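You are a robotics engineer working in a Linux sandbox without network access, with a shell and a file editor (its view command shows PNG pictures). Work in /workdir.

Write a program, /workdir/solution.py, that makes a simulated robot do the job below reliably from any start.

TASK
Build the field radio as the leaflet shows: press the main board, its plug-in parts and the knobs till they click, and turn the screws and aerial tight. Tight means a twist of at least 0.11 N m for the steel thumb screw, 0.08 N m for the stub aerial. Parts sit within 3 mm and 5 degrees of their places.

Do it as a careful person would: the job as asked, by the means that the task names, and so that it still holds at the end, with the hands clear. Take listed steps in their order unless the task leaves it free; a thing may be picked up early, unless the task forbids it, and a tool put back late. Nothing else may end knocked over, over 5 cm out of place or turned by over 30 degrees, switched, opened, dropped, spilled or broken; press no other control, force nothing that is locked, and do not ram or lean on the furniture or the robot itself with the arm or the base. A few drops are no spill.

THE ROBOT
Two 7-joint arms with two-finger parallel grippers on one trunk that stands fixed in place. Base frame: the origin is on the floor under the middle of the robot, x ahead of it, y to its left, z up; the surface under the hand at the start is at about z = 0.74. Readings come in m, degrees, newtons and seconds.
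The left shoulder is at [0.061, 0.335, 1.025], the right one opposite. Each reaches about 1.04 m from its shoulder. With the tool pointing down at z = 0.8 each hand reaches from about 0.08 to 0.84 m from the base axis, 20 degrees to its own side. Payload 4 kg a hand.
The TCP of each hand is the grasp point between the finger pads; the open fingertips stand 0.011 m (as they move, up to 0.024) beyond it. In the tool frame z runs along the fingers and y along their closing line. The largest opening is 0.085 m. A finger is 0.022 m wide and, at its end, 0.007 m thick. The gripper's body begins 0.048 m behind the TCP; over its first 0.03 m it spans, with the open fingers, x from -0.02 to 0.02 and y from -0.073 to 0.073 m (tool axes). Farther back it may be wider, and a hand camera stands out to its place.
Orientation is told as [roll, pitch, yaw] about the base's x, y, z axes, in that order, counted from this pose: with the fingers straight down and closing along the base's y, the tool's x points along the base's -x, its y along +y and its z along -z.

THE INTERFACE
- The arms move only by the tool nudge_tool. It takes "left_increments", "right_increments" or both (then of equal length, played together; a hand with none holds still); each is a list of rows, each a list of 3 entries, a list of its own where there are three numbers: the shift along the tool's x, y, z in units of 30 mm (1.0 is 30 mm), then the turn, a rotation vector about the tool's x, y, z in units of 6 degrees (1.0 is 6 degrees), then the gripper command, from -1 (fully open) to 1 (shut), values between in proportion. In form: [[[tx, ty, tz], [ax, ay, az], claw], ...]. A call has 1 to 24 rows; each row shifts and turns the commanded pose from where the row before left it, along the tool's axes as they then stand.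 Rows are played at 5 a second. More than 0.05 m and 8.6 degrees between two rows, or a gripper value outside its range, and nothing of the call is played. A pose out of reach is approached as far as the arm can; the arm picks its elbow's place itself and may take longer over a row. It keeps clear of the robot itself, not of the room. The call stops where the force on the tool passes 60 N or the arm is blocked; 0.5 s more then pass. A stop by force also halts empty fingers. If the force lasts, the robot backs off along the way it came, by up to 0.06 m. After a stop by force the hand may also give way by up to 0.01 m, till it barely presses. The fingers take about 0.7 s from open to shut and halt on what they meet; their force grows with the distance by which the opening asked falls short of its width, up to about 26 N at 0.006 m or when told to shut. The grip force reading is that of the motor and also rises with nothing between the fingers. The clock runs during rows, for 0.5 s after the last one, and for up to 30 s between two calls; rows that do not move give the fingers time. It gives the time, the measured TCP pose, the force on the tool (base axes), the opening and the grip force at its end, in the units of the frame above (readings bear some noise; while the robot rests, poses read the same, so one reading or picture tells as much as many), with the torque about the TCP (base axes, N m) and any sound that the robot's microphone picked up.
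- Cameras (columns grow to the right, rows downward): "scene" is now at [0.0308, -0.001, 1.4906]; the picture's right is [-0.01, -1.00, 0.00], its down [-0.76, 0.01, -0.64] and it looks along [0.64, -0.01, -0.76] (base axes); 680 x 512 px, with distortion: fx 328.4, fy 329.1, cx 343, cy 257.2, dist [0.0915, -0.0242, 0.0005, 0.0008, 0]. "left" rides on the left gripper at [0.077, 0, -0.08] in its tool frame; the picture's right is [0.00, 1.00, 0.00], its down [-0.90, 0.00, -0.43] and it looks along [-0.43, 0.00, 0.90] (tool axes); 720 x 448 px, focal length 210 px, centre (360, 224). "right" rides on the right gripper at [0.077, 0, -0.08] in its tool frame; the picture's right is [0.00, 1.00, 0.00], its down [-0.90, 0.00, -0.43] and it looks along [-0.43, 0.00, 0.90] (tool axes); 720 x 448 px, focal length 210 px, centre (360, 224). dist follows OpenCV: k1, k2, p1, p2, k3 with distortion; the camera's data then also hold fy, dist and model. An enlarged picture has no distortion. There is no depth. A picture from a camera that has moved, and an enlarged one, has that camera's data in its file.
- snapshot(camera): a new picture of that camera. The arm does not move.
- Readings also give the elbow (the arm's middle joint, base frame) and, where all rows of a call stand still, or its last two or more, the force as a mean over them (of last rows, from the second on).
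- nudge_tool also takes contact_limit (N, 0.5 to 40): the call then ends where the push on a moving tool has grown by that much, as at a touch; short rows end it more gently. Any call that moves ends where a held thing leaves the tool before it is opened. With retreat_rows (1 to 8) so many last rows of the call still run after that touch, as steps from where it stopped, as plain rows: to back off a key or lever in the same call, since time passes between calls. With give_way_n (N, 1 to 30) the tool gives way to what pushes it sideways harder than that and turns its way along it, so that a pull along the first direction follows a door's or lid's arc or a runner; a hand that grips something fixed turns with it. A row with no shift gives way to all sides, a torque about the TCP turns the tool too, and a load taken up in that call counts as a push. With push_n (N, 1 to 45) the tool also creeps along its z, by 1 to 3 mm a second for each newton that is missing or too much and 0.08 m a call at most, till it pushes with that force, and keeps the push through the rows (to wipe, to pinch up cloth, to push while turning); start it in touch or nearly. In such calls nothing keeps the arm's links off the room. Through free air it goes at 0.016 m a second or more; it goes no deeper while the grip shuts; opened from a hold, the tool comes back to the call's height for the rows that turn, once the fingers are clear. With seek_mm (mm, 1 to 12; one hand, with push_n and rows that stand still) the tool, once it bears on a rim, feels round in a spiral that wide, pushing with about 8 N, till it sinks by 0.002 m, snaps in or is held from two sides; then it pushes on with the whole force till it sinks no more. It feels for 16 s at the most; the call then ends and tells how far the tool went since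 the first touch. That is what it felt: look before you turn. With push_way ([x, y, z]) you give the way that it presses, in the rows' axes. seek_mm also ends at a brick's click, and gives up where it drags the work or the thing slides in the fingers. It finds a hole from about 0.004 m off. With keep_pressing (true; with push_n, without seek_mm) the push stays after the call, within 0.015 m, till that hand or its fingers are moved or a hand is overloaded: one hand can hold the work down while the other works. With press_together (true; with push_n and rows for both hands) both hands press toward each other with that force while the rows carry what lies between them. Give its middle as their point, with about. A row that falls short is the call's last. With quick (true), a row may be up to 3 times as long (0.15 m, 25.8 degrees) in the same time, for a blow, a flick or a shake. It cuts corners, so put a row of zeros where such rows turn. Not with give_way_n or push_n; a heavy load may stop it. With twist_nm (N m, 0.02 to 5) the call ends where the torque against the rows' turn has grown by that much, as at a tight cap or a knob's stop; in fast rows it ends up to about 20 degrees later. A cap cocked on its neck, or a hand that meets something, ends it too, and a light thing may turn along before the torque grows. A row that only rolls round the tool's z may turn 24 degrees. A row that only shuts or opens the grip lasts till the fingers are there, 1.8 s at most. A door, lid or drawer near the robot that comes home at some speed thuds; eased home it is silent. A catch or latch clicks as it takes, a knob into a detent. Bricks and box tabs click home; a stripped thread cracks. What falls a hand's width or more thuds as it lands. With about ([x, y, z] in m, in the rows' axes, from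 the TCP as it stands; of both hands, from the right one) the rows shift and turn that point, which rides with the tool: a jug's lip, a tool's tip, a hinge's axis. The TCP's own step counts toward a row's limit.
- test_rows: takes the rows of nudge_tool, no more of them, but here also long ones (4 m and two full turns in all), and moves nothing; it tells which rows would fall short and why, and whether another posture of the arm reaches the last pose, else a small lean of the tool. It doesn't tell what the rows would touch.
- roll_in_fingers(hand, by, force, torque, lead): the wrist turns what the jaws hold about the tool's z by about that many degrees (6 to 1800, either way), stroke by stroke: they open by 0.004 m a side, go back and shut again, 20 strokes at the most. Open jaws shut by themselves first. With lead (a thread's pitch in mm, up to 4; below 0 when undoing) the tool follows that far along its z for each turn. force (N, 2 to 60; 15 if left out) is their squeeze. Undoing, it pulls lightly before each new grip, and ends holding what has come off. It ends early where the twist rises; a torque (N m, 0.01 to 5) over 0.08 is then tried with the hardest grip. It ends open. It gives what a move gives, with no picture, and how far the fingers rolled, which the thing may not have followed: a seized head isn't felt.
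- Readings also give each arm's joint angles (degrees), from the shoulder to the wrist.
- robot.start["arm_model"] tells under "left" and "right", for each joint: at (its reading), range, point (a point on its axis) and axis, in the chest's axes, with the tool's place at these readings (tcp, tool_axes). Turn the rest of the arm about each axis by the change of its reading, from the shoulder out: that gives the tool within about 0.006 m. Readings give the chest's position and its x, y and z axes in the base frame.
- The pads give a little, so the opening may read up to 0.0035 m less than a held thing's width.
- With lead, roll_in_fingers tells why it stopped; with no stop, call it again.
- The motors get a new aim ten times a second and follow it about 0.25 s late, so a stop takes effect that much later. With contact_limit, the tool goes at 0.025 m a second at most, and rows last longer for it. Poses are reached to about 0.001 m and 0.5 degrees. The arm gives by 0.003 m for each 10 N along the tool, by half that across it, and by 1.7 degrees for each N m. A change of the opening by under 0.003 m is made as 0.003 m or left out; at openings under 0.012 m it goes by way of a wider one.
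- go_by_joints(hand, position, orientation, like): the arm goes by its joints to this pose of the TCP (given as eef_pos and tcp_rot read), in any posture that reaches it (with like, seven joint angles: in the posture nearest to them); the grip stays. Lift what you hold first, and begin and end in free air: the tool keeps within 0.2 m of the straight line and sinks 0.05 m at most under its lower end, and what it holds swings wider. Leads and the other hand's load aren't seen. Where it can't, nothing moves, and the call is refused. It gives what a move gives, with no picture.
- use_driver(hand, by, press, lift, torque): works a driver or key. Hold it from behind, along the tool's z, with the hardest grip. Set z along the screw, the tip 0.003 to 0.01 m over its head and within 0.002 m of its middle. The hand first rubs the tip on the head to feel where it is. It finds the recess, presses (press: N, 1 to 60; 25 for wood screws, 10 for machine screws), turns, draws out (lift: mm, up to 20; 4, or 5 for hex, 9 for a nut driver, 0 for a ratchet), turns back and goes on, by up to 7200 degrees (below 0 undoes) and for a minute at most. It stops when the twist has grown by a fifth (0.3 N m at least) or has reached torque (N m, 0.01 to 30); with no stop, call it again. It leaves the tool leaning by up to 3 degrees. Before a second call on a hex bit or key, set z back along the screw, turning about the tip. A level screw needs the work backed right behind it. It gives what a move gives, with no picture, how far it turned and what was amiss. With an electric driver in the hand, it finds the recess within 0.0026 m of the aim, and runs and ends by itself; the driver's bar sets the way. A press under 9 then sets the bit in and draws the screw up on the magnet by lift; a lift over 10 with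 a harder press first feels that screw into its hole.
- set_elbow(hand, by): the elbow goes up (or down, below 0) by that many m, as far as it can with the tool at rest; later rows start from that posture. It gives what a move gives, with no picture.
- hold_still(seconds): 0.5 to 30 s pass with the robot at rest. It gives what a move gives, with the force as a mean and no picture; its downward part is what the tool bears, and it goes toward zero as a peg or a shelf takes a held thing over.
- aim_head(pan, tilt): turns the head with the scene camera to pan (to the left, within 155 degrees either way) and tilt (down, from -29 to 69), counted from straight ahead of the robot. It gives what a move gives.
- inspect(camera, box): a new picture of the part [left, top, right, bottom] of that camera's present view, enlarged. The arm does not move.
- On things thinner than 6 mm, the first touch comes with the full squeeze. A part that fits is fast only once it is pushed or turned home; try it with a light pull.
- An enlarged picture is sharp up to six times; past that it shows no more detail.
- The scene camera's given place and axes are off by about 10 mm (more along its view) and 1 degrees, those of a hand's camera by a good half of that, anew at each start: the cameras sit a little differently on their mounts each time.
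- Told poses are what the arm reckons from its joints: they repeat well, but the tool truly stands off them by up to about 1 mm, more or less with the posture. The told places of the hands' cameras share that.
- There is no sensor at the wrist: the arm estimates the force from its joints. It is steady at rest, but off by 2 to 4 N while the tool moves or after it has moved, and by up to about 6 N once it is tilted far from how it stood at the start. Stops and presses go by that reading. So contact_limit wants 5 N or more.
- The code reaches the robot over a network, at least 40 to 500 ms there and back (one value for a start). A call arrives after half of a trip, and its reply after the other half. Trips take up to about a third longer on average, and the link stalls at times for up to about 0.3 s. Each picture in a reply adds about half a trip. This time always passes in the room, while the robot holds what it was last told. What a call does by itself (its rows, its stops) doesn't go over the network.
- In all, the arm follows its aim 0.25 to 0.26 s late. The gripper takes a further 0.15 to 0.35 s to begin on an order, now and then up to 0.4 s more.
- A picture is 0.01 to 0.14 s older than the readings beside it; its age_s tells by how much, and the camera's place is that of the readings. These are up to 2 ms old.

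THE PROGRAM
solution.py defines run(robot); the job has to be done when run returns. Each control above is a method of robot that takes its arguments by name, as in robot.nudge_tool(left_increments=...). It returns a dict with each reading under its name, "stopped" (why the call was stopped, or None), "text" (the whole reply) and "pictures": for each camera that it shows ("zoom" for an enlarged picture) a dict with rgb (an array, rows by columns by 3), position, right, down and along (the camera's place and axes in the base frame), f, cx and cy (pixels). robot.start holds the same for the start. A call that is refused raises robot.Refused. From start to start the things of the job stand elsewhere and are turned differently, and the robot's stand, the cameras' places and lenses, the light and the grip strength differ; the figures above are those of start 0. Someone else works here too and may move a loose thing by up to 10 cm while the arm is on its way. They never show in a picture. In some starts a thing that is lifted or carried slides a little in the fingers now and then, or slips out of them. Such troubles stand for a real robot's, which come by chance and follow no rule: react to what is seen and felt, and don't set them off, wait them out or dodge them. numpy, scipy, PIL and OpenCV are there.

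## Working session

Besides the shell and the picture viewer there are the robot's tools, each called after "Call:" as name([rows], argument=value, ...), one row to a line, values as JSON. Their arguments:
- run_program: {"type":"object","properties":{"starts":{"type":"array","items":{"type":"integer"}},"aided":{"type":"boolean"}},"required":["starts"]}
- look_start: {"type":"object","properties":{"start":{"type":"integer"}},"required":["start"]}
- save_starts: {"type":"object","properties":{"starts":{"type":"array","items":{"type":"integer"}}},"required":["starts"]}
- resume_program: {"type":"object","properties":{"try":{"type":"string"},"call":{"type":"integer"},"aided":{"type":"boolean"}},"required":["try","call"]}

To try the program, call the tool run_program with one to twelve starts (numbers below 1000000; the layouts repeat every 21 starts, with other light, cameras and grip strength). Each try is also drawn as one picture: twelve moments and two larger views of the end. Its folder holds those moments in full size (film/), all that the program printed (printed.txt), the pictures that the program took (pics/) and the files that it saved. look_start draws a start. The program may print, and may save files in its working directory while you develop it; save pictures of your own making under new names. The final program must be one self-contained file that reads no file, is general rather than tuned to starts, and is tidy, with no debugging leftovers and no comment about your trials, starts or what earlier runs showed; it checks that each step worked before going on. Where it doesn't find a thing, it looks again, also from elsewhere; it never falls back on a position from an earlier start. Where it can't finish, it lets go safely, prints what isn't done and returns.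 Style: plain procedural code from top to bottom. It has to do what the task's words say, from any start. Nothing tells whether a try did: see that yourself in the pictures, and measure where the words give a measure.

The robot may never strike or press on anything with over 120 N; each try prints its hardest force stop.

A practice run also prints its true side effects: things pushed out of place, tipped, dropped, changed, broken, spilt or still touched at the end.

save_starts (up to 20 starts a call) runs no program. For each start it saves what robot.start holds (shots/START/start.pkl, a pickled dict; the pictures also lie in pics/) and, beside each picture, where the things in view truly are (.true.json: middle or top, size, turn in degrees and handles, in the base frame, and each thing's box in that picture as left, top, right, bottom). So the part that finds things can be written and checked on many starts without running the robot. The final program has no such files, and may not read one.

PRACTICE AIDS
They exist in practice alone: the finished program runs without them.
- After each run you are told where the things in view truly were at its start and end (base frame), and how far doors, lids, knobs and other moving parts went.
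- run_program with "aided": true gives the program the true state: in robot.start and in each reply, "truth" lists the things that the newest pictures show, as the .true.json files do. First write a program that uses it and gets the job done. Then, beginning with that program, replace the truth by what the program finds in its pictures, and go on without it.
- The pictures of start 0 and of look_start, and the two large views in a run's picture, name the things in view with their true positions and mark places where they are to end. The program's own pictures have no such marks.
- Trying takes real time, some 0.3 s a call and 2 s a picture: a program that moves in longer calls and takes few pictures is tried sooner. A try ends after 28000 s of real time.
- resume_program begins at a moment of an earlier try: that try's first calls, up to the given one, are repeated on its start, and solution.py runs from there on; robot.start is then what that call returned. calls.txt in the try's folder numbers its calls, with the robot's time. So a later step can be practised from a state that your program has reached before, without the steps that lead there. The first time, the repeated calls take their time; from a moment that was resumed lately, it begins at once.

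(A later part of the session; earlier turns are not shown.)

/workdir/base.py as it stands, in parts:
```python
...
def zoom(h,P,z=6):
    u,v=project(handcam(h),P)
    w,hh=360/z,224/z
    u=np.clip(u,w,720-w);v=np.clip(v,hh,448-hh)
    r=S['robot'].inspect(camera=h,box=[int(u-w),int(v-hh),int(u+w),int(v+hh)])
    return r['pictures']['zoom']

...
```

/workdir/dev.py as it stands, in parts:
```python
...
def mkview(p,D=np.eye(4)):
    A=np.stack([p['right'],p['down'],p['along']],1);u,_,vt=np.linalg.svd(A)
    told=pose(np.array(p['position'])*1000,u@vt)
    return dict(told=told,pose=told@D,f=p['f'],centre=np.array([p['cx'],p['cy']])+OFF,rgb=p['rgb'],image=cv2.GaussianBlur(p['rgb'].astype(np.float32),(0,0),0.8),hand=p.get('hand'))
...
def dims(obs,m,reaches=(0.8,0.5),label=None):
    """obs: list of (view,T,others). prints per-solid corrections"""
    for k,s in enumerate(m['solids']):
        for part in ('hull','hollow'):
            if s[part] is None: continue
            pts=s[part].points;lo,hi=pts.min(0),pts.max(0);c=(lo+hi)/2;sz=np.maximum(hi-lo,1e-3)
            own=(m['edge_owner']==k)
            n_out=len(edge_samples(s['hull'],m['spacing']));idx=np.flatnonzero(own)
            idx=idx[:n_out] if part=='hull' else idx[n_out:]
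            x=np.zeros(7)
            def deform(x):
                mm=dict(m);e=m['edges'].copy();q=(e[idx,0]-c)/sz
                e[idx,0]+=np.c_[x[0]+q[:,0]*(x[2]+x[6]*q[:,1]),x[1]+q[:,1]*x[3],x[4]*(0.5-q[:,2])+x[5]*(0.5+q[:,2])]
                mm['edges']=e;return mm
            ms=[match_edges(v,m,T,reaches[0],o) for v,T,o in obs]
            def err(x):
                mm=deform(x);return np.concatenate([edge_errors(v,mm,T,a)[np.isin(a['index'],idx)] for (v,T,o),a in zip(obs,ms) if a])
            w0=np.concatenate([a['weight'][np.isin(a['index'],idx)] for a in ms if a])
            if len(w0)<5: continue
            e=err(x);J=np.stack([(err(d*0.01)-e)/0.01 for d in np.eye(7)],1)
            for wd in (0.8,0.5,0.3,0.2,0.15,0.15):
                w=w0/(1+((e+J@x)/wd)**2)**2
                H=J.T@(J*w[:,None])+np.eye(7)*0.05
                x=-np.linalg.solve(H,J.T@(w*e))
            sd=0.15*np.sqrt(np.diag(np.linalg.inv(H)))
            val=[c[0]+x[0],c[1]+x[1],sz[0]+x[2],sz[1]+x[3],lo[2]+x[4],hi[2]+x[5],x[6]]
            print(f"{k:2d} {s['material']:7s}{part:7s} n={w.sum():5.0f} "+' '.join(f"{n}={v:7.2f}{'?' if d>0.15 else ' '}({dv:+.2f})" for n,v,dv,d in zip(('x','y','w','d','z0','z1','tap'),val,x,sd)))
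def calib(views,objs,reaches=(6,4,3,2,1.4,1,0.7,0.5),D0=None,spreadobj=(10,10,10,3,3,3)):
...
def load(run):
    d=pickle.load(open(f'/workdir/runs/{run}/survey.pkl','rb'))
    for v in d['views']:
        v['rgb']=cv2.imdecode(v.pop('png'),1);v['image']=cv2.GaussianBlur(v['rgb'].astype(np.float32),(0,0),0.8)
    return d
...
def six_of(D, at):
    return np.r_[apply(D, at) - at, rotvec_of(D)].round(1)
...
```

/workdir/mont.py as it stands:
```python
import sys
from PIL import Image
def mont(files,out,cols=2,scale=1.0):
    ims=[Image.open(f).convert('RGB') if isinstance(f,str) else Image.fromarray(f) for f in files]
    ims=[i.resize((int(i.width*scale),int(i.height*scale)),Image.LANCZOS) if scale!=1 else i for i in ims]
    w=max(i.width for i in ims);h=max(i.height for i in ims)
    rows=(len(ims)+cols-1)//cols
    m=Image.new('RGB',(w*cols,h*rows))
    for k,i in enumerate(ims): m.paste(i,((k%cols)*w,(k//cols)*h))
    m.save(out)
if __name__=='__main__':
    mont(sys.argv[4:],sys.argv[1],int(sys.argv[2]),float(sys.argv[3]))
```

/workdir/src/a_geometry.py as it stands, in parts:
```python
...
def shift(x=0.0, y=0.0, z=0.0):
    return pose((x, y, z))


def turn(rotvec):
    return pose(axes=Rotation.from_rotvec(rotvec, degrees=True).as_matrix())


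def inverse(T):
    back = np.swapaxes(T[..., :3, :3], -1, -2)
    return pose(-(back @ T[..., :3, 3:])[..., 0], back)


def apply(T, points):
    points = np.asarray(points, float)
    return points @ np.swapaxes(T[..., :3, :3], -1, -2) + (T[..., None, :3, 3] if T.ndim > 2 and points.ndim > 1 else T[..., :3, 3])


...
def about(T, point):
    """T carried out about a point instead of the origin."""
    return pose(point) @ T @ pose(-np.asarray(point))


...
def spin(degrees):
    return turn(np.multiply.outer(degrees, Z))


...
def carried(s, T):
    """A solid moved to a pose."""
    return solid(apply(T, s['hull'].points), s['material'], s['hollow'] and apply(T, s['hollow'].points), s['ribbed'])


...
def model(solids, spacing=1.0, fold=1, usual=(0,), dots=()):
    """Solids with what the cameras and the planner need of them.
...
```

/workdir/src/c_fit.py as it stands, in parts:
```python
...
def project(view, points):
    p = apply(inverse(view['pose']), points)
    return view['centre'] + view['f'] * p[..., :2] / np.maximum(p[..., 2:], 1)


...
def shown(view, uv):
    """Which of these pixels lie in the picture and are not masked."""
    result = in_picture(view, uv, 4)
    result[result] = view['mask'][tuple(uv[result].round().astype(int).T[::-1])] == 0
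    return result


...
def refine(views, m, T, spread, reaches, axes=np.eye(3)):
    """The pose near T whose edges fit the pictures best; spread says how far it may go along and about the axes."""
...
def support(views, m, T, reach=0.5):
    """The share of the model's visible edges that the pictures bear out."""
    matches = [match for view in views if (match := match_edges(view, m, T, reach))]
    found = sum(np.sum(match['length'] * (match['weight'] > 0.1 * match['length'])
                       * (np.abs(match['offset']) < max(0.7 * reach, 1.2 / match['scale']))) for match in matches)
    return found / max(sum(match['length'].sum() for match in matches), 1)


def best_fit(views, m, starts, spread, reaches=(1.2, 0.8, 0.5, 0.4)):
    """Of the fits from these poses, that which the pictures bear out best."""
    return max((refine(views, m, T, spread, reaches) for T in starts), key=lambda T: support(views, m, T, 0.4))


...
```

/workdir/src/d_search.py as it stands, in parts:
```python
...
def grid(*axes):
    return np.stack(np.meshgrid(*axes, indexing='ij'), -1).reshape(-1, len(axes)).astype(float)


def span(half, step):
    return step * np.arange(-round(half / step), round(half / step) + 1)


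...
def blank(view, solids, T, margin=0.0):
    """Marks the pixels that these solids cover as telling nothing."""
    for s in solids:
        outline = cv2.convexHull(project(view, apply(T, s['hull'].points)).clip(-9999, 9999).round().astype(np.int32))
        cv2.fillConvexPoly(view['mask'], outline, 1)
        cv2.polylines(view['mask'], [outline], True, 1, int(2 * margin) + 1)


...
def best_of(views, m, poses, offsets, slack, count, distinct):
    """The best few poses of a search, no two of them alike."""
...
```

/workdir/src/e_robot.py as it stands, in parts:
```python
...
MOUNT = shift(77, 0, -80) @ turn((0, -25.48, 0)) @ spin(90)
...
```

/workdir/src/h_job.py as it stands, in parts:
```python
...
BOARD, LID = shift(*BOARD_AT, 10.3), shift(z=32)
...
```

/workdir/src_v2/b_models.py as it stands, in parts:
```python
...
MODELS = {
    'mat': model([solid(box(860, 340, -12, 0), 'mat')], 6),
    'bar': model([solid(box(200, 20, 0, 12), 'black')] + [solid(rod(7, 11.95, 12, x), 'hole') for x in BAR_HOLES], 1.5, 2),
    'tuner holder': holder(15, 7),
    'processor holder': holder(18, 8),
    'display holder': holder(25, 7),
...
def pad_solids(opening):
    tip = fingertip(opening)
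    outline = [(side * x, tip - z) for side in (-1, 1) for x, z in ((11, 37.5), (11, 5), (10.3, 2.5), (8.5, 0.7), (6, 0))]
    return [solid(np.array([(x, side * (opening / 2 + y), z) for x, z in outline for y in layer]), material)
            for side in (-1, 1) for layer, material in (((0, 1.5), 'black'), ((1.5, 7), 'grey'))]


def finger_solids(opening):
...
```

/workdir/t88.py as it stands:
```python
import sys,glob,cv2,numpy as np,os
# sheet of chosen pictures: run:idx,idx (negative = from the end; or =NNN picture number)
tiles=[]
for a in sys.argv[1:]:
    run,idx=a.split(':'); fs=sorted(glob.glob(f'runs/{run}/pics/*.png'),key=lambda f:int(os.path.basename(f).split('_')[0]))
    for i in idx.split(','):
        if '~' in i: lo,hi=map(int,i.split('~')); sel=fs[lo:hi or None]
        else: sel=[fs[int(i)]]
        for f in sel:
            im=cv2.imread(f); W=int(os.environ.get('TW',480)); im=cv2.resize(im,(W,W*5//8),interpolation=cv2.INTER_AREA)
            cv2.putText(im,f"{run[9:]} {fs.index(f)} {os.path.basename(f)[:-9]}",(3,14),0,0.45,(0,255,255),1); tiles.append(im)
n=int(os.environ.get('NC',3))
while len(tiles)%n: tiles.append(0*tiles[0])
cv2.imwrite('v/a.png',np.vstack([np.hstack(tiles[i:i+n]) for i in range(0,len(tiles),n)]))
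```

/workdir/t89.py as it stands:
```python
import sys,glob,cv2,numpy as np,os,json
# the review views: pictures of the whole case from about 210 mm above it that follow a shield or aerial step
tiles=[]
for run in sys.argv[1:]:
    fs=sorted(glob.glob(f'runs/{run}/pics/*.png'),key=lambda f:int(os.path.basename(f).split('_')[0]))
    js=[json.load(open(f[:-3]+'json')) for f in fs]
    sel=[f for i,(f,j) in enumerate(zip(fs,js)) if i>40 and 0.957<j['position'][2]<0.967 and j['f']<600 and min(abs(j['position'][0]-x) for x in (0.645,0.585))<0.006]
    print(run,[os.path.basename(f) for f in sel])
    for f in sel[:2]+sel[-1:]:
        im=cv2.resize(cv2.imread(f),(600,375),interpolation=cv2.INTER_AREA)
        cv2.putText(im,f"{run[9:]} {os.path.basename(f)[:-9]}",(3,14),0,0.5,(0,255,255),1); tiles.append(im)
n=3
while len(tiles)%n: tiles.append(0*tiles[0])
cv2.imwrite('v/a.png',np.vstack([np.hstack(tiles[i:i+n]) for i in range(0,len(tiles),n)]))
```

View /workdir/v/a.png

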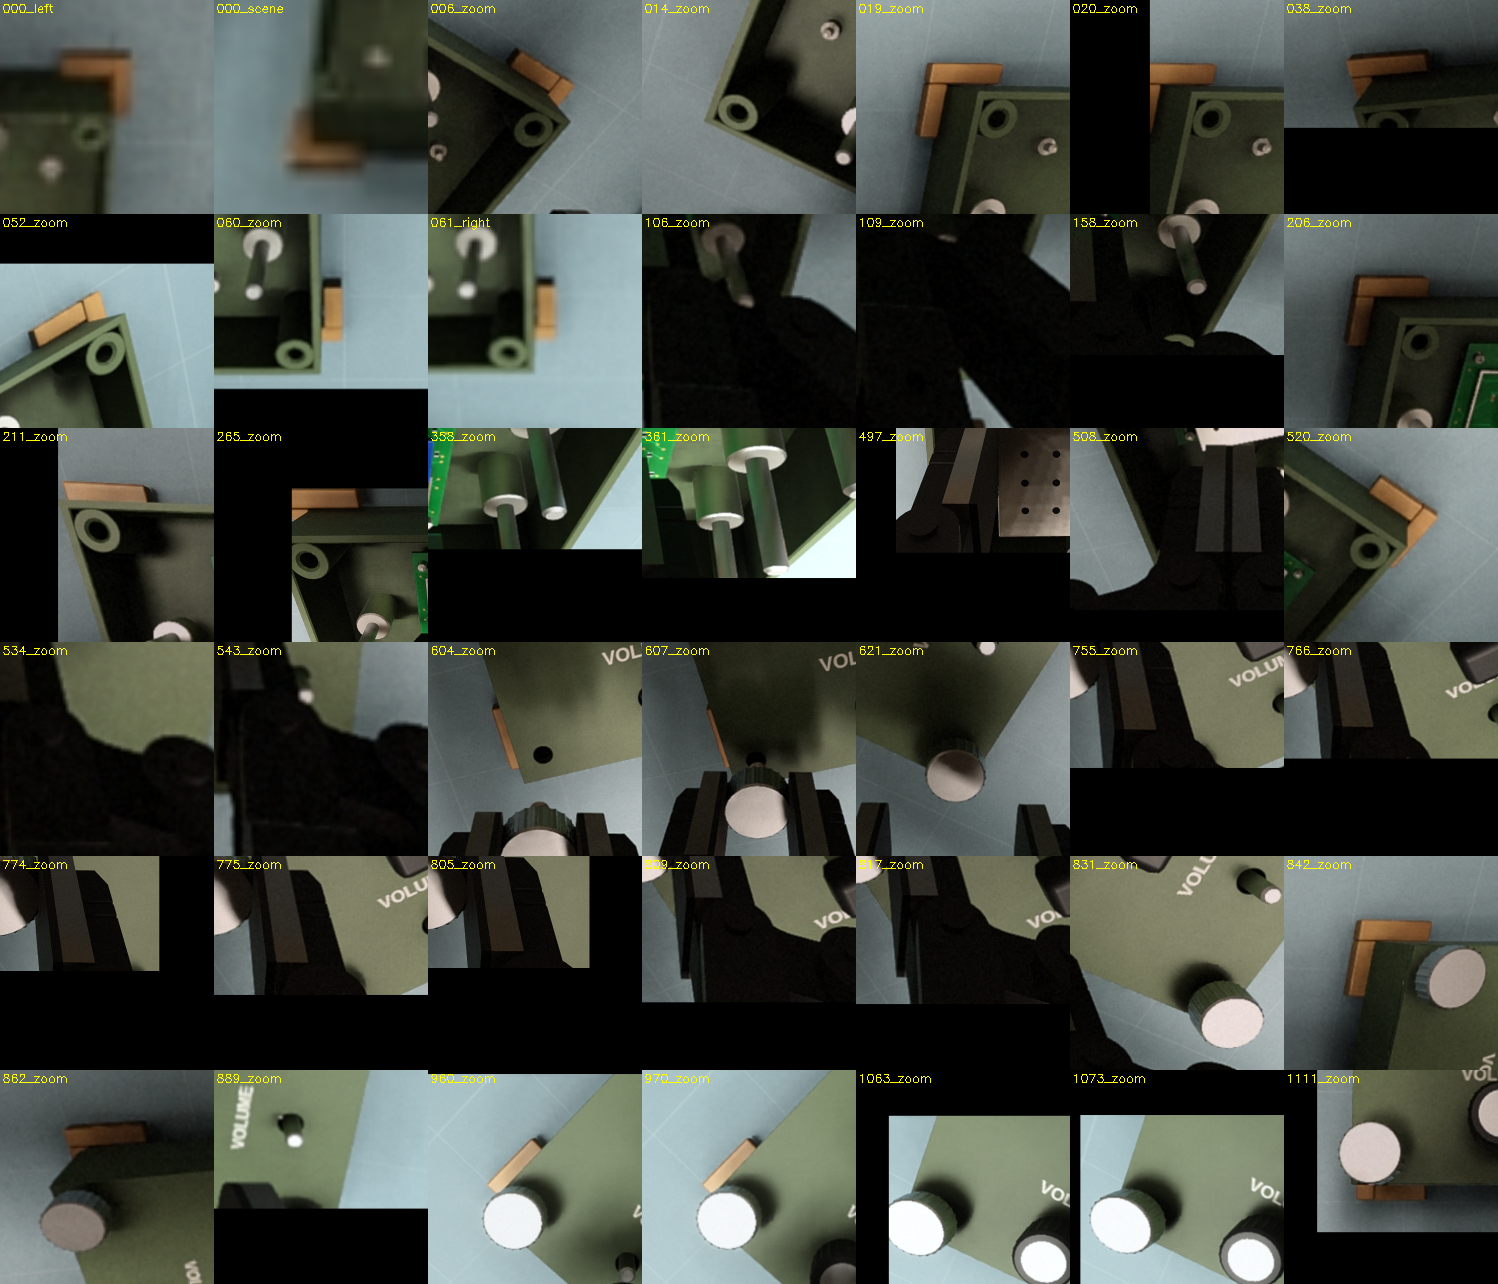

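View /workdir/runs/030_start4200/film.png

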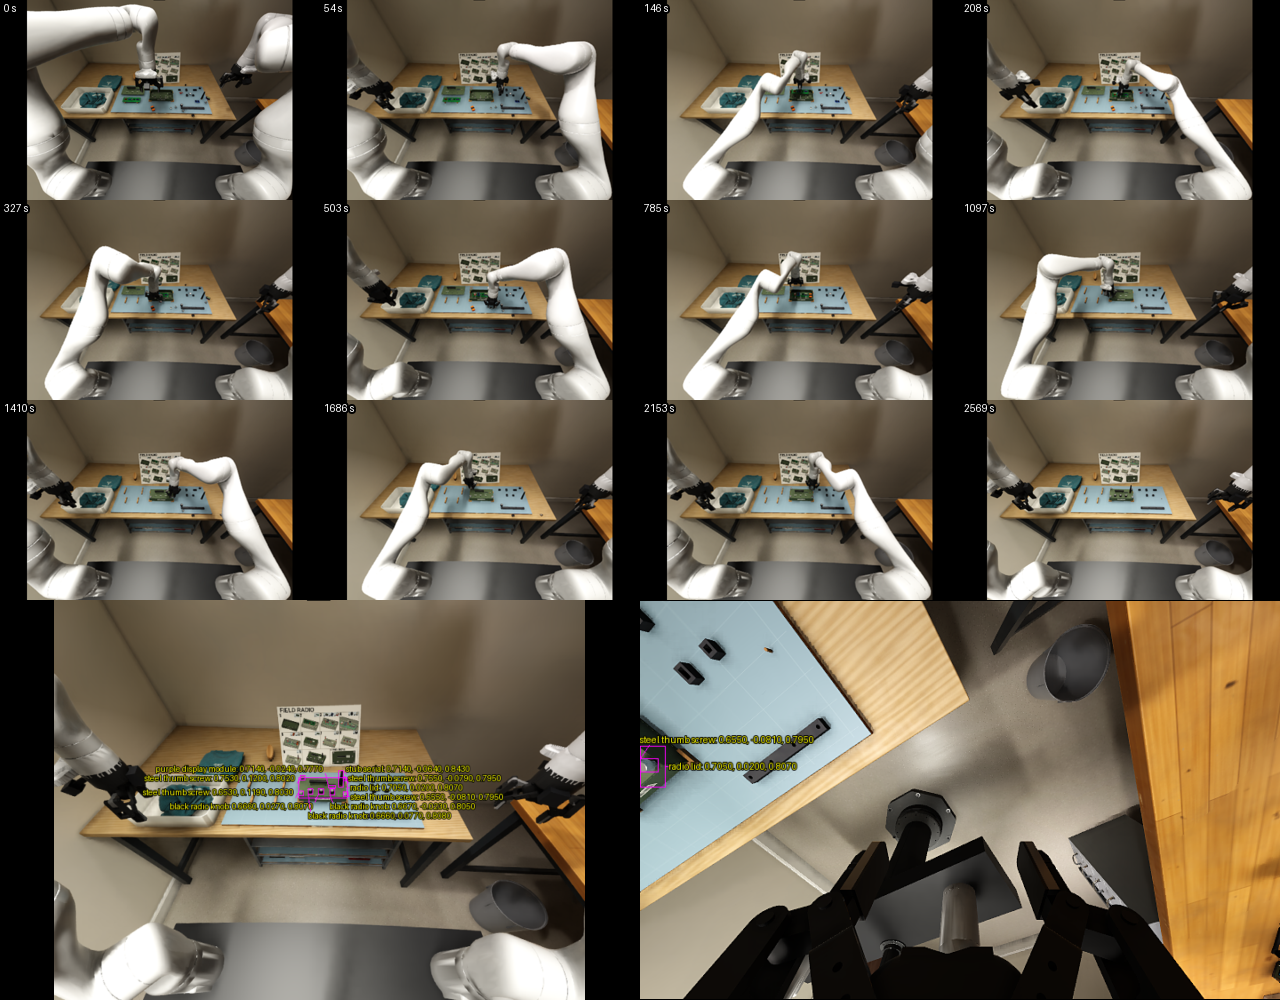

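```bash
cd /workdir && export OMP_NUM_THREADS=1 OPENBLAS_NUM_THREADS=1 && cat > t103.py <<'EOF'
from dev import *
import sys,json,os
run=sys.argv[1];C=np.array(eval(sys.argv[2]));lo,hi=map(int,sys.argv[3].split('~'))
case=[s for s in MODELS['case']['solids'] if s['material']!='wood']
m=model(case[:1]+[s for s in case if s['material']=='metal'][:6]+[carried(s,LID) for s in MODELS['lid']['solids']],2)
T0=shift(*C) @ spin(-90)
fs=sorted(glob.glob(f'runs/{run}/pics/*zoom.json'),key=lambda f:int(os.path.basename(f).split('_')[0]))
for f in fs:
    n=int(os.path.basename(f).split('_')[0])
    if not lo<=n<=hi: continue
    d=json.load(open(f));d['rgb']=cv2.imread(f[:-5]+'.png')[...,::-1].copy()
    v=mkview(d);v['mask']=np.zeros(d['rgb'].shape[:2],np.uint8)
    tool=v['pose']@inverse(MOUNT)
    blank(v,pad_solids(30)+finger_solids(30),tool,d['f']/40)
    uv=project(v,apply(T0,m['edges'][:,0]));k=shown(v,uv).mean()
    if k<0.22: continue
    free=(4,4,4,3,3,2)
    starts=[T0,about(turn((2.3,0,0)),C+(0,-110,0))@T0]
    starts=[S for S0 in starts for S in best_of([v],m,S0[None],grid(span(8,1),span(8,1),span(4,4)),1,2,2)]
    F=best_fit([v],m,[refine([v],m,S,free,(3,2,1.5)) for S in starts],free)
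    print(n,round(k,2),round(support([v],m,F),2),six_of(F@inverse(T0),C),flush=True)
EOF
(python t103.py 030_start4200 "(705.,20.,752.)" 560~850 > /tmp/o1.txt 2>&1 &); timeout 150 python t103.py 030_start4200 "(705.,20.,752.)" 851~1200 > /tmp/o2.txt 2>&1; sleep 3; cat /tmp/o1.txt /tmp/o2.txt | awk '$3>0.4'
```

```text
Traceback (most recent call last):
  File "/workdir/t103.py", line 19, in <module>
    starts=[S for S0 in starts for S in best_of([v],m,S0[None],grid(span(8,1),span(8,1),span(4,4)),1,2,2)]
  File "/workdir/src/d_search.py", line 215, in best_of
    table = scores(views, m, poses, offsets, slack)
  File "/workdir/src/d_search.py", line 193, in scores
    rgb, around, telling = window(view, corner, size, zoom)
  File "/workdir/src/d_search.py", line 162, in window
    layers = np.dstack([view['rgb'], view['around']])
Traceback (most recent call last):
  File "/workdir/t103.py", line 19, in <module>
    starts=[S for S0 in starts for S in best_of([v],m,S0[None],grid(span(8,1),span(8,1),span(4,4)),1,2,2)]
  File "/workdir/src/d_search.py", line 215, in best_of
    table = scores(views, m, poses, offsets, slack)
  File "/workdir/src/d_search.py", line 193, in scores
    rgb, around, telling = window(view, corner, size, zoom)
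  File "/workdir/src/d_search.py", line 162, in window
    layers = np.dstack([view['rgb'], view['around']])
```

```bash
cd /workdir && export OMP_NUM_THREADS=1 OPENBLAS_NUM_THREADS=1 && sed -i "s/^    tool=v\['pose'\]@inverse(MOUNT)/    tool=v['pose']@inverse(MOUNT);v['scale']=scale_at(v,C);v['around']=surroundings(v['rgb'],v['scale']);v['cast']=np.float32((-0.1,0.03))/" t103.py && (timeout 100 python t103.py 030_start4200 "(705.,20.,752.)" 560~850 > /tmp/o1.txt 2>&1 &); timeout 100 python t103.py 030_start4200 "(705.,20.,752.)" 851~1200 > /tmp/o2.txt 2>&1; sleep 3; cat /tmp/o1.txt /tmp/o2.txt | awk '$3>0.35'
```

```text
582 0.32 0.61 [ 1.5 -0.4 -3.   0.4  0.1 -0.6]
604 0.35 0.97 [ 2.2 -1.  -1.1 -0.1 -0.6 -0.5]
607 0.32 0.89 [ 1.7 -1.  -1.4 -0.2 -0.6 -0.6]
621 0.32 0.82 [ 0.7 -3.  -0.6 -0.7 -0.1 -0.6]
660 0.32 0.75 [-8.  -1.   0.6  0.6  1.4 -0.2]
662 0.57 0.6 [ 0.8  2.  -3.1  0.6  0.3 -0.2]
696 0.24 0.68 [-5.3  3.   0.1  0.6 -1.4 -0.2]
699 0.24 0.75 [-7.6  2.3 -3.8  0.4 -0.1  0. ]
713 0.48 0.69 [-4.2  6.5 -4.3  0.3  0.1  0.1]
755 0.36 0.62 [ 1.1 -0.7 -3.2 -0.6 -1.  -0.4]
758 0.27 0.63 [ 0.9 -0.1 -3.1 -0.3 -1.2 -0.5]
766 0.36 0.54 [-4.4  2.9  1.   1.2 -0.1 -0.8]
769 0.31 0.68 [ 0.9  2.1 -1.4  2.6 -1.5 -0.6]
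775 0.41 0.63 [ 1.5  0.9 -1.2  1.6 -1.2 -0.3]
778 0.28 0.64 [ 0.7  2.4 -1.6  2.6 -1.6 -0.7]
806 0.38 0.65 [ 0.9  1.7 -1.3  1.8 -0.9 -0.1]
809 0.27 0.66 [ 0.2  1.8 -1.2  2.4 -1.3 -0.3]
814 0.37 0.66 [ 0.8  1.1 -1.1  1.3 -0.9  0. ]
817 0.27 0.64 [ 0.6  1.6 -1.1  2.  -1.3 -0.2]
831 0.43 0.82 [-0.2  0.6  3.1  1.8  0.2  0.3]
834 0.41 0.64 [-0.5  3.8 -2.3  2.1 -1.3  0.3]
842 0.53 0.67 [-0.8  3.5  0.7  2.6  1.7  0.3]
843 0.57 0.66 [-3.1  4.5  4.6  1.9  0.6 -0.3]
862 0.33 0.62 [-2.   7.7 -0.3  4.2 -0.3  0. ]
869 0.28 0.71 [4.7 7.6 0.8 1.7 1.5 1. ]
870 0.25 0.79 [5.3 7.7 0.9 1.7 0.2 0.8]
889 0.83 0.87 [ 5.7  8.   1.5  2.1 -0.5  1. ]
890 0.77 0.89 [5.3 8.1 1.  2.4 0.1 1. ]
928 0.22 0.51 [-5.5  3.7  4.   1.8 -1.6  1.2]
960 0.47 0.77 [-8.3  0.2 -0.1  1.1  0.6  0.8]
963 0.48 0.59 [-8.6  3.4  0.2  0.9  0.9  0.7]
970 0.52 0.8 [-7.9  0.8 -1.7  2.2  0.5  1. ]
975 0.73 0.78 [ 1.8  0.6  3.2  1.8 -0.2  0.3]
997 0.61 0.75 [-7.9  4.4  0.5  2.8  0.   0.8]
1000 0.6 0.57 [-6.8  5.3  2.1  2.1 -0.2  1.2]
1007 0.61 0.64 [-8.   3.9  0.2  2.6  0.1  0.9]
1035 0.53 0.62 [5.1 7.2 1.  2.2 1.4 1. ]
1036 0.54 0.61 [4.7 7.  1.8 2.2 0.1 1. ]
1047 0.33 0.63 [5.7 7.9 0.1 1.6 0.2 1. ]
1063 0.73 0.61 [-8.6  2.2 -0.2  2.6  0.1  0.9]
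1066 0.62 0.52 [-8.5  2.2  0.   2.6  0.2  0.9]
1073 0.7 0.49 [-9.5  4.4 -0.9  0.5  0.8  1.4]
1088 0.82 0.56 [-7.4  5.1  1.   3.1  0.   0.5]
1089 0.86 0.72 [-8.4  4.5 -0.3  2.4  0.3  0.9]
1091 0.61 0.51 [-6.8  5.1  1.3  3.5 -0.   0.1]
1092 0.8 0.59 [-8.5  4.1 -0.2  2.4  0.2  0.8]
1103 0.87 0.69 [-9.   4.  -0.1  2.6  0.3  0.6]
1108 1.0 0.66 [2.1 3.2 4.6 2.5 0.5 0.1]
1111 1.0 0.63 [1.8 3.7 4.3 2.3 0.  0. ]
```

```bash
cd /workdir && sed -n '700,790p' runs/030_start4200/calls.txt | awk '{printf "%s:%s:%s ",$1,$2,substr($4,1,4)}'; python - <<'EOF'
import glob,os
fs=sorted(glob.glob('runs/030_start4200/pics/*.png'),key=lambda f:int(os.path.basename(f).split('_')[0]))
L=[(i,os.path.basename(f)[:-9]) for i,f in enumerate(fs) if 735<=int(os.path.basename(f).split('_')[0])<=832];print(L)
os.system(f"TW=380 NC=4 python t88.py 030_start4200:{L[0][0]}~{L[-1][0]+1}")
EOF
```

```text
700:1519.8:nudg 701:1520.0:insp 702:1520.3:insp 703:1524.3:nudg 704:1525.8:nudg 705:1543.0:nudg 706:1545.2:nudg 707:1546.0:nudg 708:1547.7:nudg 709:1547.8:insp 710:1548.2:insp 711:1552.4:nudg 712:1552.5:insp 713:1552.9:insp 714:1561.8:nudg 715:1563.2:nudg 716:1564.1:nudg 717:1564.2:insp 718:1564.7:insp 719:1570.1:nudg 720:1570.2:insp 721:1570.6:insp 722:1579.4:nudg 723:1587.4:nudg 724:1589.0:nudg 725:1589.2:test 726:1591.8:nudg 727:1591.9:insp 728:1592.2:insp 729:1593.3:nudg 730:1593.5:insp 731:1593.8:insp 732:1595.8:nudg 733:1597.1:nudg 734:1598.5:nudg 735:1598.9:test 736:1600.5:nudg 737:1600.6:insp 738:1602.5:nudg 739:1602.6:insp 740:1607.3:nudg 741:1608.6:nudg 742:1609.8:nudg 743:1611.2:nudg 744:1612.4:nudg 745:1612.6:insp 746:1613.0:test 747:1616.8:nudg 748:1616.9:insp 749:1617.3:insp 750:1619.0:nudg 751:1619.2:insp 752:1619.5:insp 753:1628.3:nudg 754:1630.5:nudg 755:1631.4:nudg 756:1631.5:insp 757:1631.9:insp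 758:1633.7:nudg 759:1633.8:insp 760:1634.1:insp 761:1638.1:nudg 762:1640.3:nudg 763:1685.7:roll 764:1687.0:nudg 765:1732.6:roll 766:1733.9:nudg 767:1779.8:roll 768:1781.1:nudg 769:1823.0:roll 770:1824.0:nudg 771:1825.4:nudg 772:1825.5:insp 773:1827.4:test 774:1829.5:nudg 775:1829.7:insp 776:1834.0:nudg 777:1835.2:nudg 778:1847.0:roll 779:1848.0:nudg 780:1849.4:nudg 781:1849.5:test 782:1853.2:nudg 783:1853.3:insp 784:1853.5:insp 785:1853.7:test 786:1855.1:nudg 787:1855.2:insp 788:1855.4:insp 789:1855.6:test 790:1857.1:nudg [(197, '743'), (198, '745'), (199, '751'), (200, '754'), (201, '755'), (202, '757'), (203, '758'), (204, '765'), (205, '766'), (206, '768'), (207, '769'), (208, '774'), (209, '775'), (210, '777'), (211, '778'), (212, '784'), (213, '785'), (214, '787'), (215, '788'), (216, '794'), (217, '796'), (218, '802'), (219, '805'), (220, '806'), (221, '808'), (222, '809'), (223, '813'), (224, '814'), (225, '816'), (226, '817'), (227, '831')]
```

View /workdir/v/a.png

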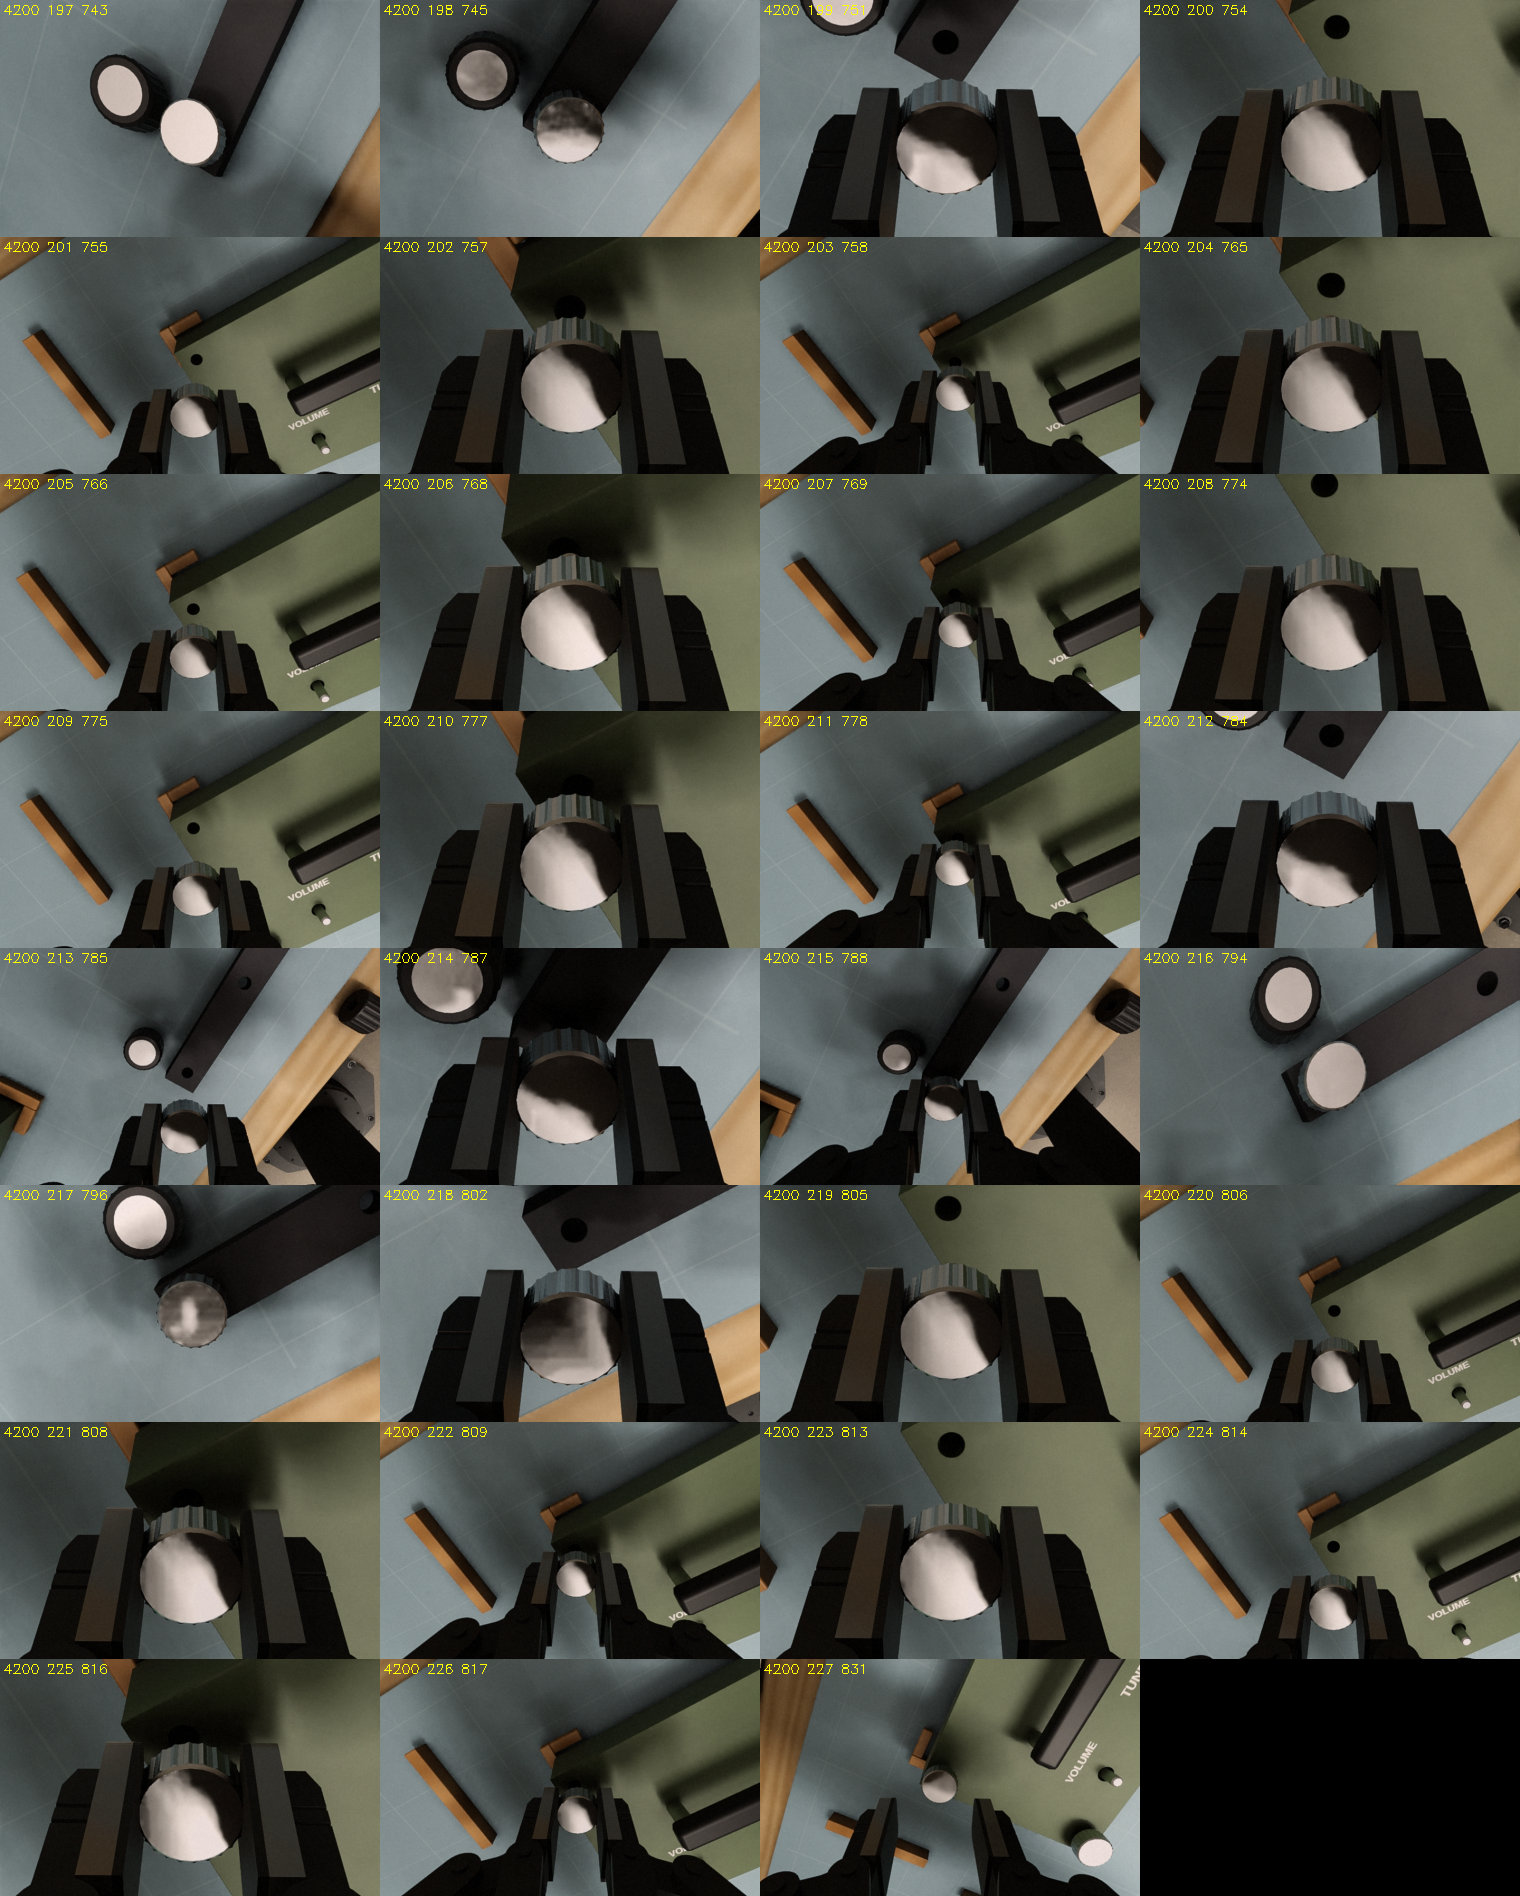

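Call:
run_program(starts=[4209,4211,4213,4215])

```text
start 4209: the program ran to its end; ended at 2089 s after 801 calls; force stops 0; side effects: none; picture: runs/031_start4209/film.png
truly, at the start (base frame, m): orange battery middle [0.569, 0.337, 0.761], turned -94.0 degrees; radio lid middle [0.77, 0.3, 0.78], turned -90.0 degrees; green main board middle [0.645, 0.295, 0.771], turned -90.0 degrees; red tuner module middle [0.608, -0.316, 0.76], turned -110.0 degrees; blue processor module middle [0.848, -0.334, 0.76], turned -85.0 degrees; purple display module middle [0.747, -0.209, 0.761], turned 115.0 degrees; silver crystal middle [0.891, -0.406, 0.746], turned 32.0 degrees; black buzzer middle [0.678, -0.298, 0.761], turned 72.0 degrees; tin shield middle [0.726, -0.357, 0.762], turned -120.0 degrees; steel thumb screw middle [0.653, -0.188, 0.762], turned 26.0 degrees; steel thumb screw middle [0.605, -0.182, 0.762], turned 106.0 degrees; steel thumb screw middle [0.711, -0.123, 0.762], turned -123.0 degrees; steel thumb screw middle [0.738, -0.294, 0.764], turned 17.0 degrees; black radio knob middle [0.659, -0.259, 0.761], turned -45.0 degrees; black radio knob middle [0.526, -0.173, 0.761], turned 77.0 degrees; black radio knob middle [0.565, -0.047, 0.761], turned -81.0 degrees
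truly, at the end (base frame, m): orange battery middle [0.705, -0.068, 0.765], turned 90.0 degrees; radio lid middle [0.704, 0.019, 0.802], turned -90.0 degrees; green main board middle [0.714, 0.031, 0.767], turned -90.0 degrees; purple display module middle [0.714, -0.025, 0.774], turned -90.0 degrees; black buzzer middle [0.714, 0.006, 0.774], turned -89.0 degrees; steel thumb screw middle [0.654, -0.081, 0.794], turned 142.0 degrees; steel thumb screw middle [0.655, 0.119, 0.794], turned -122.0 degrees; steel thumb screw middle [0.754, -0.081, 0.794], turned -37.0 degrees; steel thumb screw middle [0.755, 0.119, 0.794], turned -32.0 degrees; black radio knob middle [0.666, 0.077, 0.802], turned 12.0 degrees; black radio knob middle [0.666, 0.027, 0.802], turned 81.0 degrees; black radio knob middle [0.666, -0.023, 0.802], turned -74.0 degrees; stub aerial middle [0.712, -0.063, 0.842], turned -48.0 degrees; teal t-shirt middle [0.629, 0.635, 0.778], its own corners (two of the hem, then the upper outer ends) [[0.638, 0.757, 0.746], [0.619, 0.609, 0.745], [0.686, 0.629, 0.745], [0.653, 0.673, 0.75]], the middle of its top edge [0.655, 0.677, 0.77], 18% lying open; laundry basket middle [0.625, 0.64, 0.78], turned -90.0 degrees
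Trouble: the fingers missed the screw.
Trouble: the knob is not where it was.
The radio is built.

start 4211: the program ran to its end; ended at 2584 s after 1057 calls; force stops 0; side effects: none; picture: runs/031_start4211/film.png
truly, at the start (base frame, m): orange battery middle [0.49, 0.169, 0.753], turned 173.0 degrees; radio lid middle [0.77, 0.5, 0.78], turned -90.0 degrees; green main board middle [0.645, 0.495, 0.771], turned -90.0 degrees; red tuner module middle [0.622, -0.207, 0.76], turned 27.0 degrees; blue processor module middle [0.788, -0.145, 0.762], turned -2.0 degrees; purple display module middle [0.825, 0.107, 0.761], turned 115.0 degrees; silver crystal middle [0.738, -0.179, 0.758], turned -70.0 degrees; black buzzer middle [0.532, -0.157, 0.761], turned 31.0 degrees; tin shield middle [0.596, 0.257, 0.762], turned 104.0 degrees; steel thumb screw middle [0.591, -0.014, 0.762], turned 110.0 degrees; steel thumb screw middle [0.544, -0.006, 0.762], turned -109.0 degrees; steel thumb screw middle [0.582, 0.113, 0.762], turned 74.0 degrees; steel thumb screw middle [0.723, -0.128, 0.762], turned 42.0 degrees; black radio knob middle [0.518, 0.091, 0.761], turned 126.0 degrees; black radio knob middle [0.543, 0.037, 0.761], turned 137.0 degrees; black radio knob middle [0.483, -0.231, 0.749], turned -52.0 degrees
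truly, at the end (base frame, m): orange battery middle [0.705, 0.132, 0.765], turned -90.0 degrees; radio lid middle [0.706, 0.219, 0.802], turned -90.0 degrees; blue processor module middle [0.715, 0.249, 0.774], turned -90.0 degrees; purple display module middle [0.715, 0.175, 0.774], turned -90.0 degrees; tin shield middle [0.716, 0.283, 0.775], turned 89.0 degrees; steel thumb screw middle [0.756, 0.319, 0.794], turned 72.0 degrees; steel thumb screw middle [0.656, 0.319, 0.794], turned -157.0 degrees; steel thumb screw middle [0.655, 0.119, 0.794], turned 174.0 degrees; steel thumb screw middle [0.755, 0.119, 0.794], turned 0.0 degrees; black radio knob middle [0.667, 0.227, 0.802], turned 148.0 degrees; black radio knob middle [0.667, 0.177, 0.802], turned 137.0 degrees; black radio knob middle [0.668, 0.277, 0.802], turned -116.0 degrees; stub aerial middle [0.714, 0.137, 0.842], turned -67.0 degrees
Trouble: the board slipped out of the fingers.
Trouble: the fingers missed the processor.
Trouble: the fingers missed the processor.
Trouble: the screw slipped out of the fingers.
Trouble: the screw slipped out of the fingers.
Trouble: the screw slipped out of the fingers.
The radio is built.

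start 4213: the program ran to its end; ended at 2622 s after 871 calls; force stops 0; side effects: none; picture: runs/031_start4213/film.png
truly, at the start (base frame, m): orange battery middle [0.536, 0.199, 0.761], turned -24.0 degrees; radio lid middle [0.77, 0.35, 0.78], turned -90.0 degrees; green main board middle [0.645, 0.345, 0.771], turned -90.0 degrees; red tuner module middle [0.802, 0.129, 0.76], turned 72.0 degrees; blue processor module middle [0.519, -0.328, 0.76], turned 4.0 degrees; purple display module middle [0.801, 0.006, 0.761], turned -77.0 degrees; silver crystal middle [0.552, 0.069, 0.758], turned -24.0 degrees; black buzzer middle [0.568, 0.034, 0.761], turned -167.0 degrees; tin shield middle [0.766, -0.348, 0.762], turned -169.0 degrees; steel thumb screw middle [0.6, -0.124, 0.762], turned 75.0 degrees; steel thumb screw middle [0.616, -0.051, 0.762], turned 2.0 degrees; steel thumb screw middle [0.816, -0.249, 0.762], turned 81.0 degrees; steel thumb screw middle [0.662, -0.244, 0.762], turned 177.0 degrees; black radio knob middle [0.653, -0.158, 0.761], turned -1.0 degrees; black radio knob middle [0.52, -0.18, 0.761], turned -95.0 degrees; black radio knob middle [0.587, -0.345, 0.761], turned 31.0 degrees
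truly, at the end (base frame, m): orange battery middle [0.706, -0.017, 0.765], turned 90.0 degrees; radio lid middle [0.706, 0.07, 0.802], turned -90.0 degrees; green main board middle [0.716, 0.081, 0.767], turned -90.0 degrees; red tuner module middle [0.716, 0.133, 0.773], turned -90.0 degrees; blue processor module middle [0.716, 0.099, 0.774], turned -90.0 degrees; purple display module middle [0.716, 0.026, 0.774], turned -90.0 degrees; silver crystal middle [0.716, 0.076, 0.773], turned -90.0 degrees; black buzzer middle [0.716, 0.056, 0.774], turned 90.0 degrees; tin shield middle [0.716, 0.133, 0.775], turned -90.0 degrees; steel thumb screw middle [0.756, -0.031, 0.794], turned 59.0 degrees; steel thumb screw middle [0.756, 0.169, 0.794], turned 10.0 degrees; steel thumb screw middle [0.656, 0.169, 0.794], turned -131.0 degrees; steel thumb screw middle [0.656, -0.031, 0.794], turned -64.0 degrees; black radio knob middle [0.668, 0.077, 0.802], turned 28.0 degrees; black radio knob middle [0.668, 0.127, 0.802], turned -59.0 degrees; black radio knob middle [0.668, 0.027, 0.802], turned 76.0 degrees
Trouble: the crystal slipped out of the fingers.
Trouble: the screw slipped out of the fingers.
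The radio is built.

start 4215: the program ran to its end; ended at 2117 s after 820 calls; force stops 0; side effects: none; picture: runs/031_start4215/film.png
truly, at the start (base frame, m): orange battery middle [0.559, -0.048, 0.761], turned 85.0 degrees; radio lid middle [0.77, 0.3, 0.78], turned -90.0 degrees; green main board middle [0.645, 0.295, 0.771], turned -90.0 degrees; red tuner module middle [0.553, 0.016, 0.76], turned -13.0 degrees; blue processor module middle [0.836, -0.245, 0.76], turned -117.0 degrees; purple display module middle [0.603, -0.428, 0.749], turned -151.0 degrees; silver crystal middle [0.797, 0.048, 0.758], turned 35.0 degrees; black buzzer middle [0.751, -0.272, 0.761], turned 106.0 degrees; tin shield middle [0.8, -0.118, 0.762], turned -80.0 degrees; steel thumb screw middle [0.53, -0.17, 0.762], turned 173.0 degrees; steel thumb screw middle [0.53, -0.246, 0.762], turned 24.0 degrees; steel thumb screw middle [0.711, -0.373, 0.762], turned -93.0 degrees; steel thumb screw middle [0.733, -0.322, 0.762], turned -85.0 degrees; black radio knob middle [0.564, -0.107, 0.761], turned 139.0 degrees; black radio knob middle [0.648, -0.158, 0.761], turned -49.0 degrees; black radio knob middle [0.497, -0.342, 0.751], turned -93.0 degrees
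truly, at the end (base frame, m): orange battery middle [0.704, -0.067, 0.765], turned 91.0 degrees; radio lid middle [0.704, 0.019, 0.802], turned -90.0 degrees; green main board middle [0.715, 0.031, 0.767], turned -90.0 degrees; red tuner module middle [0.715, 0.083, 0.773], turned -90.0 degrees; purple display module middle [0.714, -0.025, 0.774], turned -90.0 degrees; silver crystal middle [0.715, 0.026, 0.773], turned 90.0 degrees; black buzzer middle [0.714, 0.006, 0.774], turned -179.0 degrees; tin shield middle [0.715, 0.083, 0.775], turned -91.0 degrees; steel thumb screw middle [0.755, 0.119, 0.794], turned 161.0 degrees; steel thumb screw middle [0.654, -0.08, 0.794], turned 165.0 degrees; steel thumb screw middle [0.655, 0.12, 0.794], turned 80.0 degrees; steel thumb screw middle [0.754, -0.081, 0.794], turned 69.0 degrees; black radio knob middle [0.667, -0.022, 0.802], turned 143.0 degrees; black radio knob middle [0.667, 0.028, 0.802], turned -43.0 degrees; black radio knob middle [0.667, 0.077, 0.802], turned -117.0 degrees; stub aerial middle [0.712, -0.063, 0.842], turned -94.0 degrees
Trouble: the processor is not in its place.
The radio is built.
```

```bash
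cd /workdir && python t89.py 031_start4209 031_start4211 031_start4213 031_start4215 && cp v/a.png v/b.png && python t89.py 030_start4204 030_start4208 030_start4200
```

```text
031_start4209 ['403_zoom.png', '406_zoom.png', '857_zoom.png', '860_zoom.png']
031_start4211 ['517_zoom.png', '520_zoom.png', '1117_zoom.png', '1121_zoom.png']
031_start4213 ['430_zoom.png', '433_zoom.png', '923_zoom.png', '926_zoom.png']
031_start4215 ['470_zoom.png', '473_zoom.png', '874_zoom.png', '878_zoom.png']
030_start4204 ['473_zoom.png', '476_zoom.png', '887_zoom.png', '890_zoom.png']
030_start4208 ['432_zoom.png', '436_zoom.png', '826_zoom.png', '829_zoom.png']
030_start4200 ['517_zoom.png', '520_zoom.png', '1108_zoom.png', '1111_zoom.png']
```

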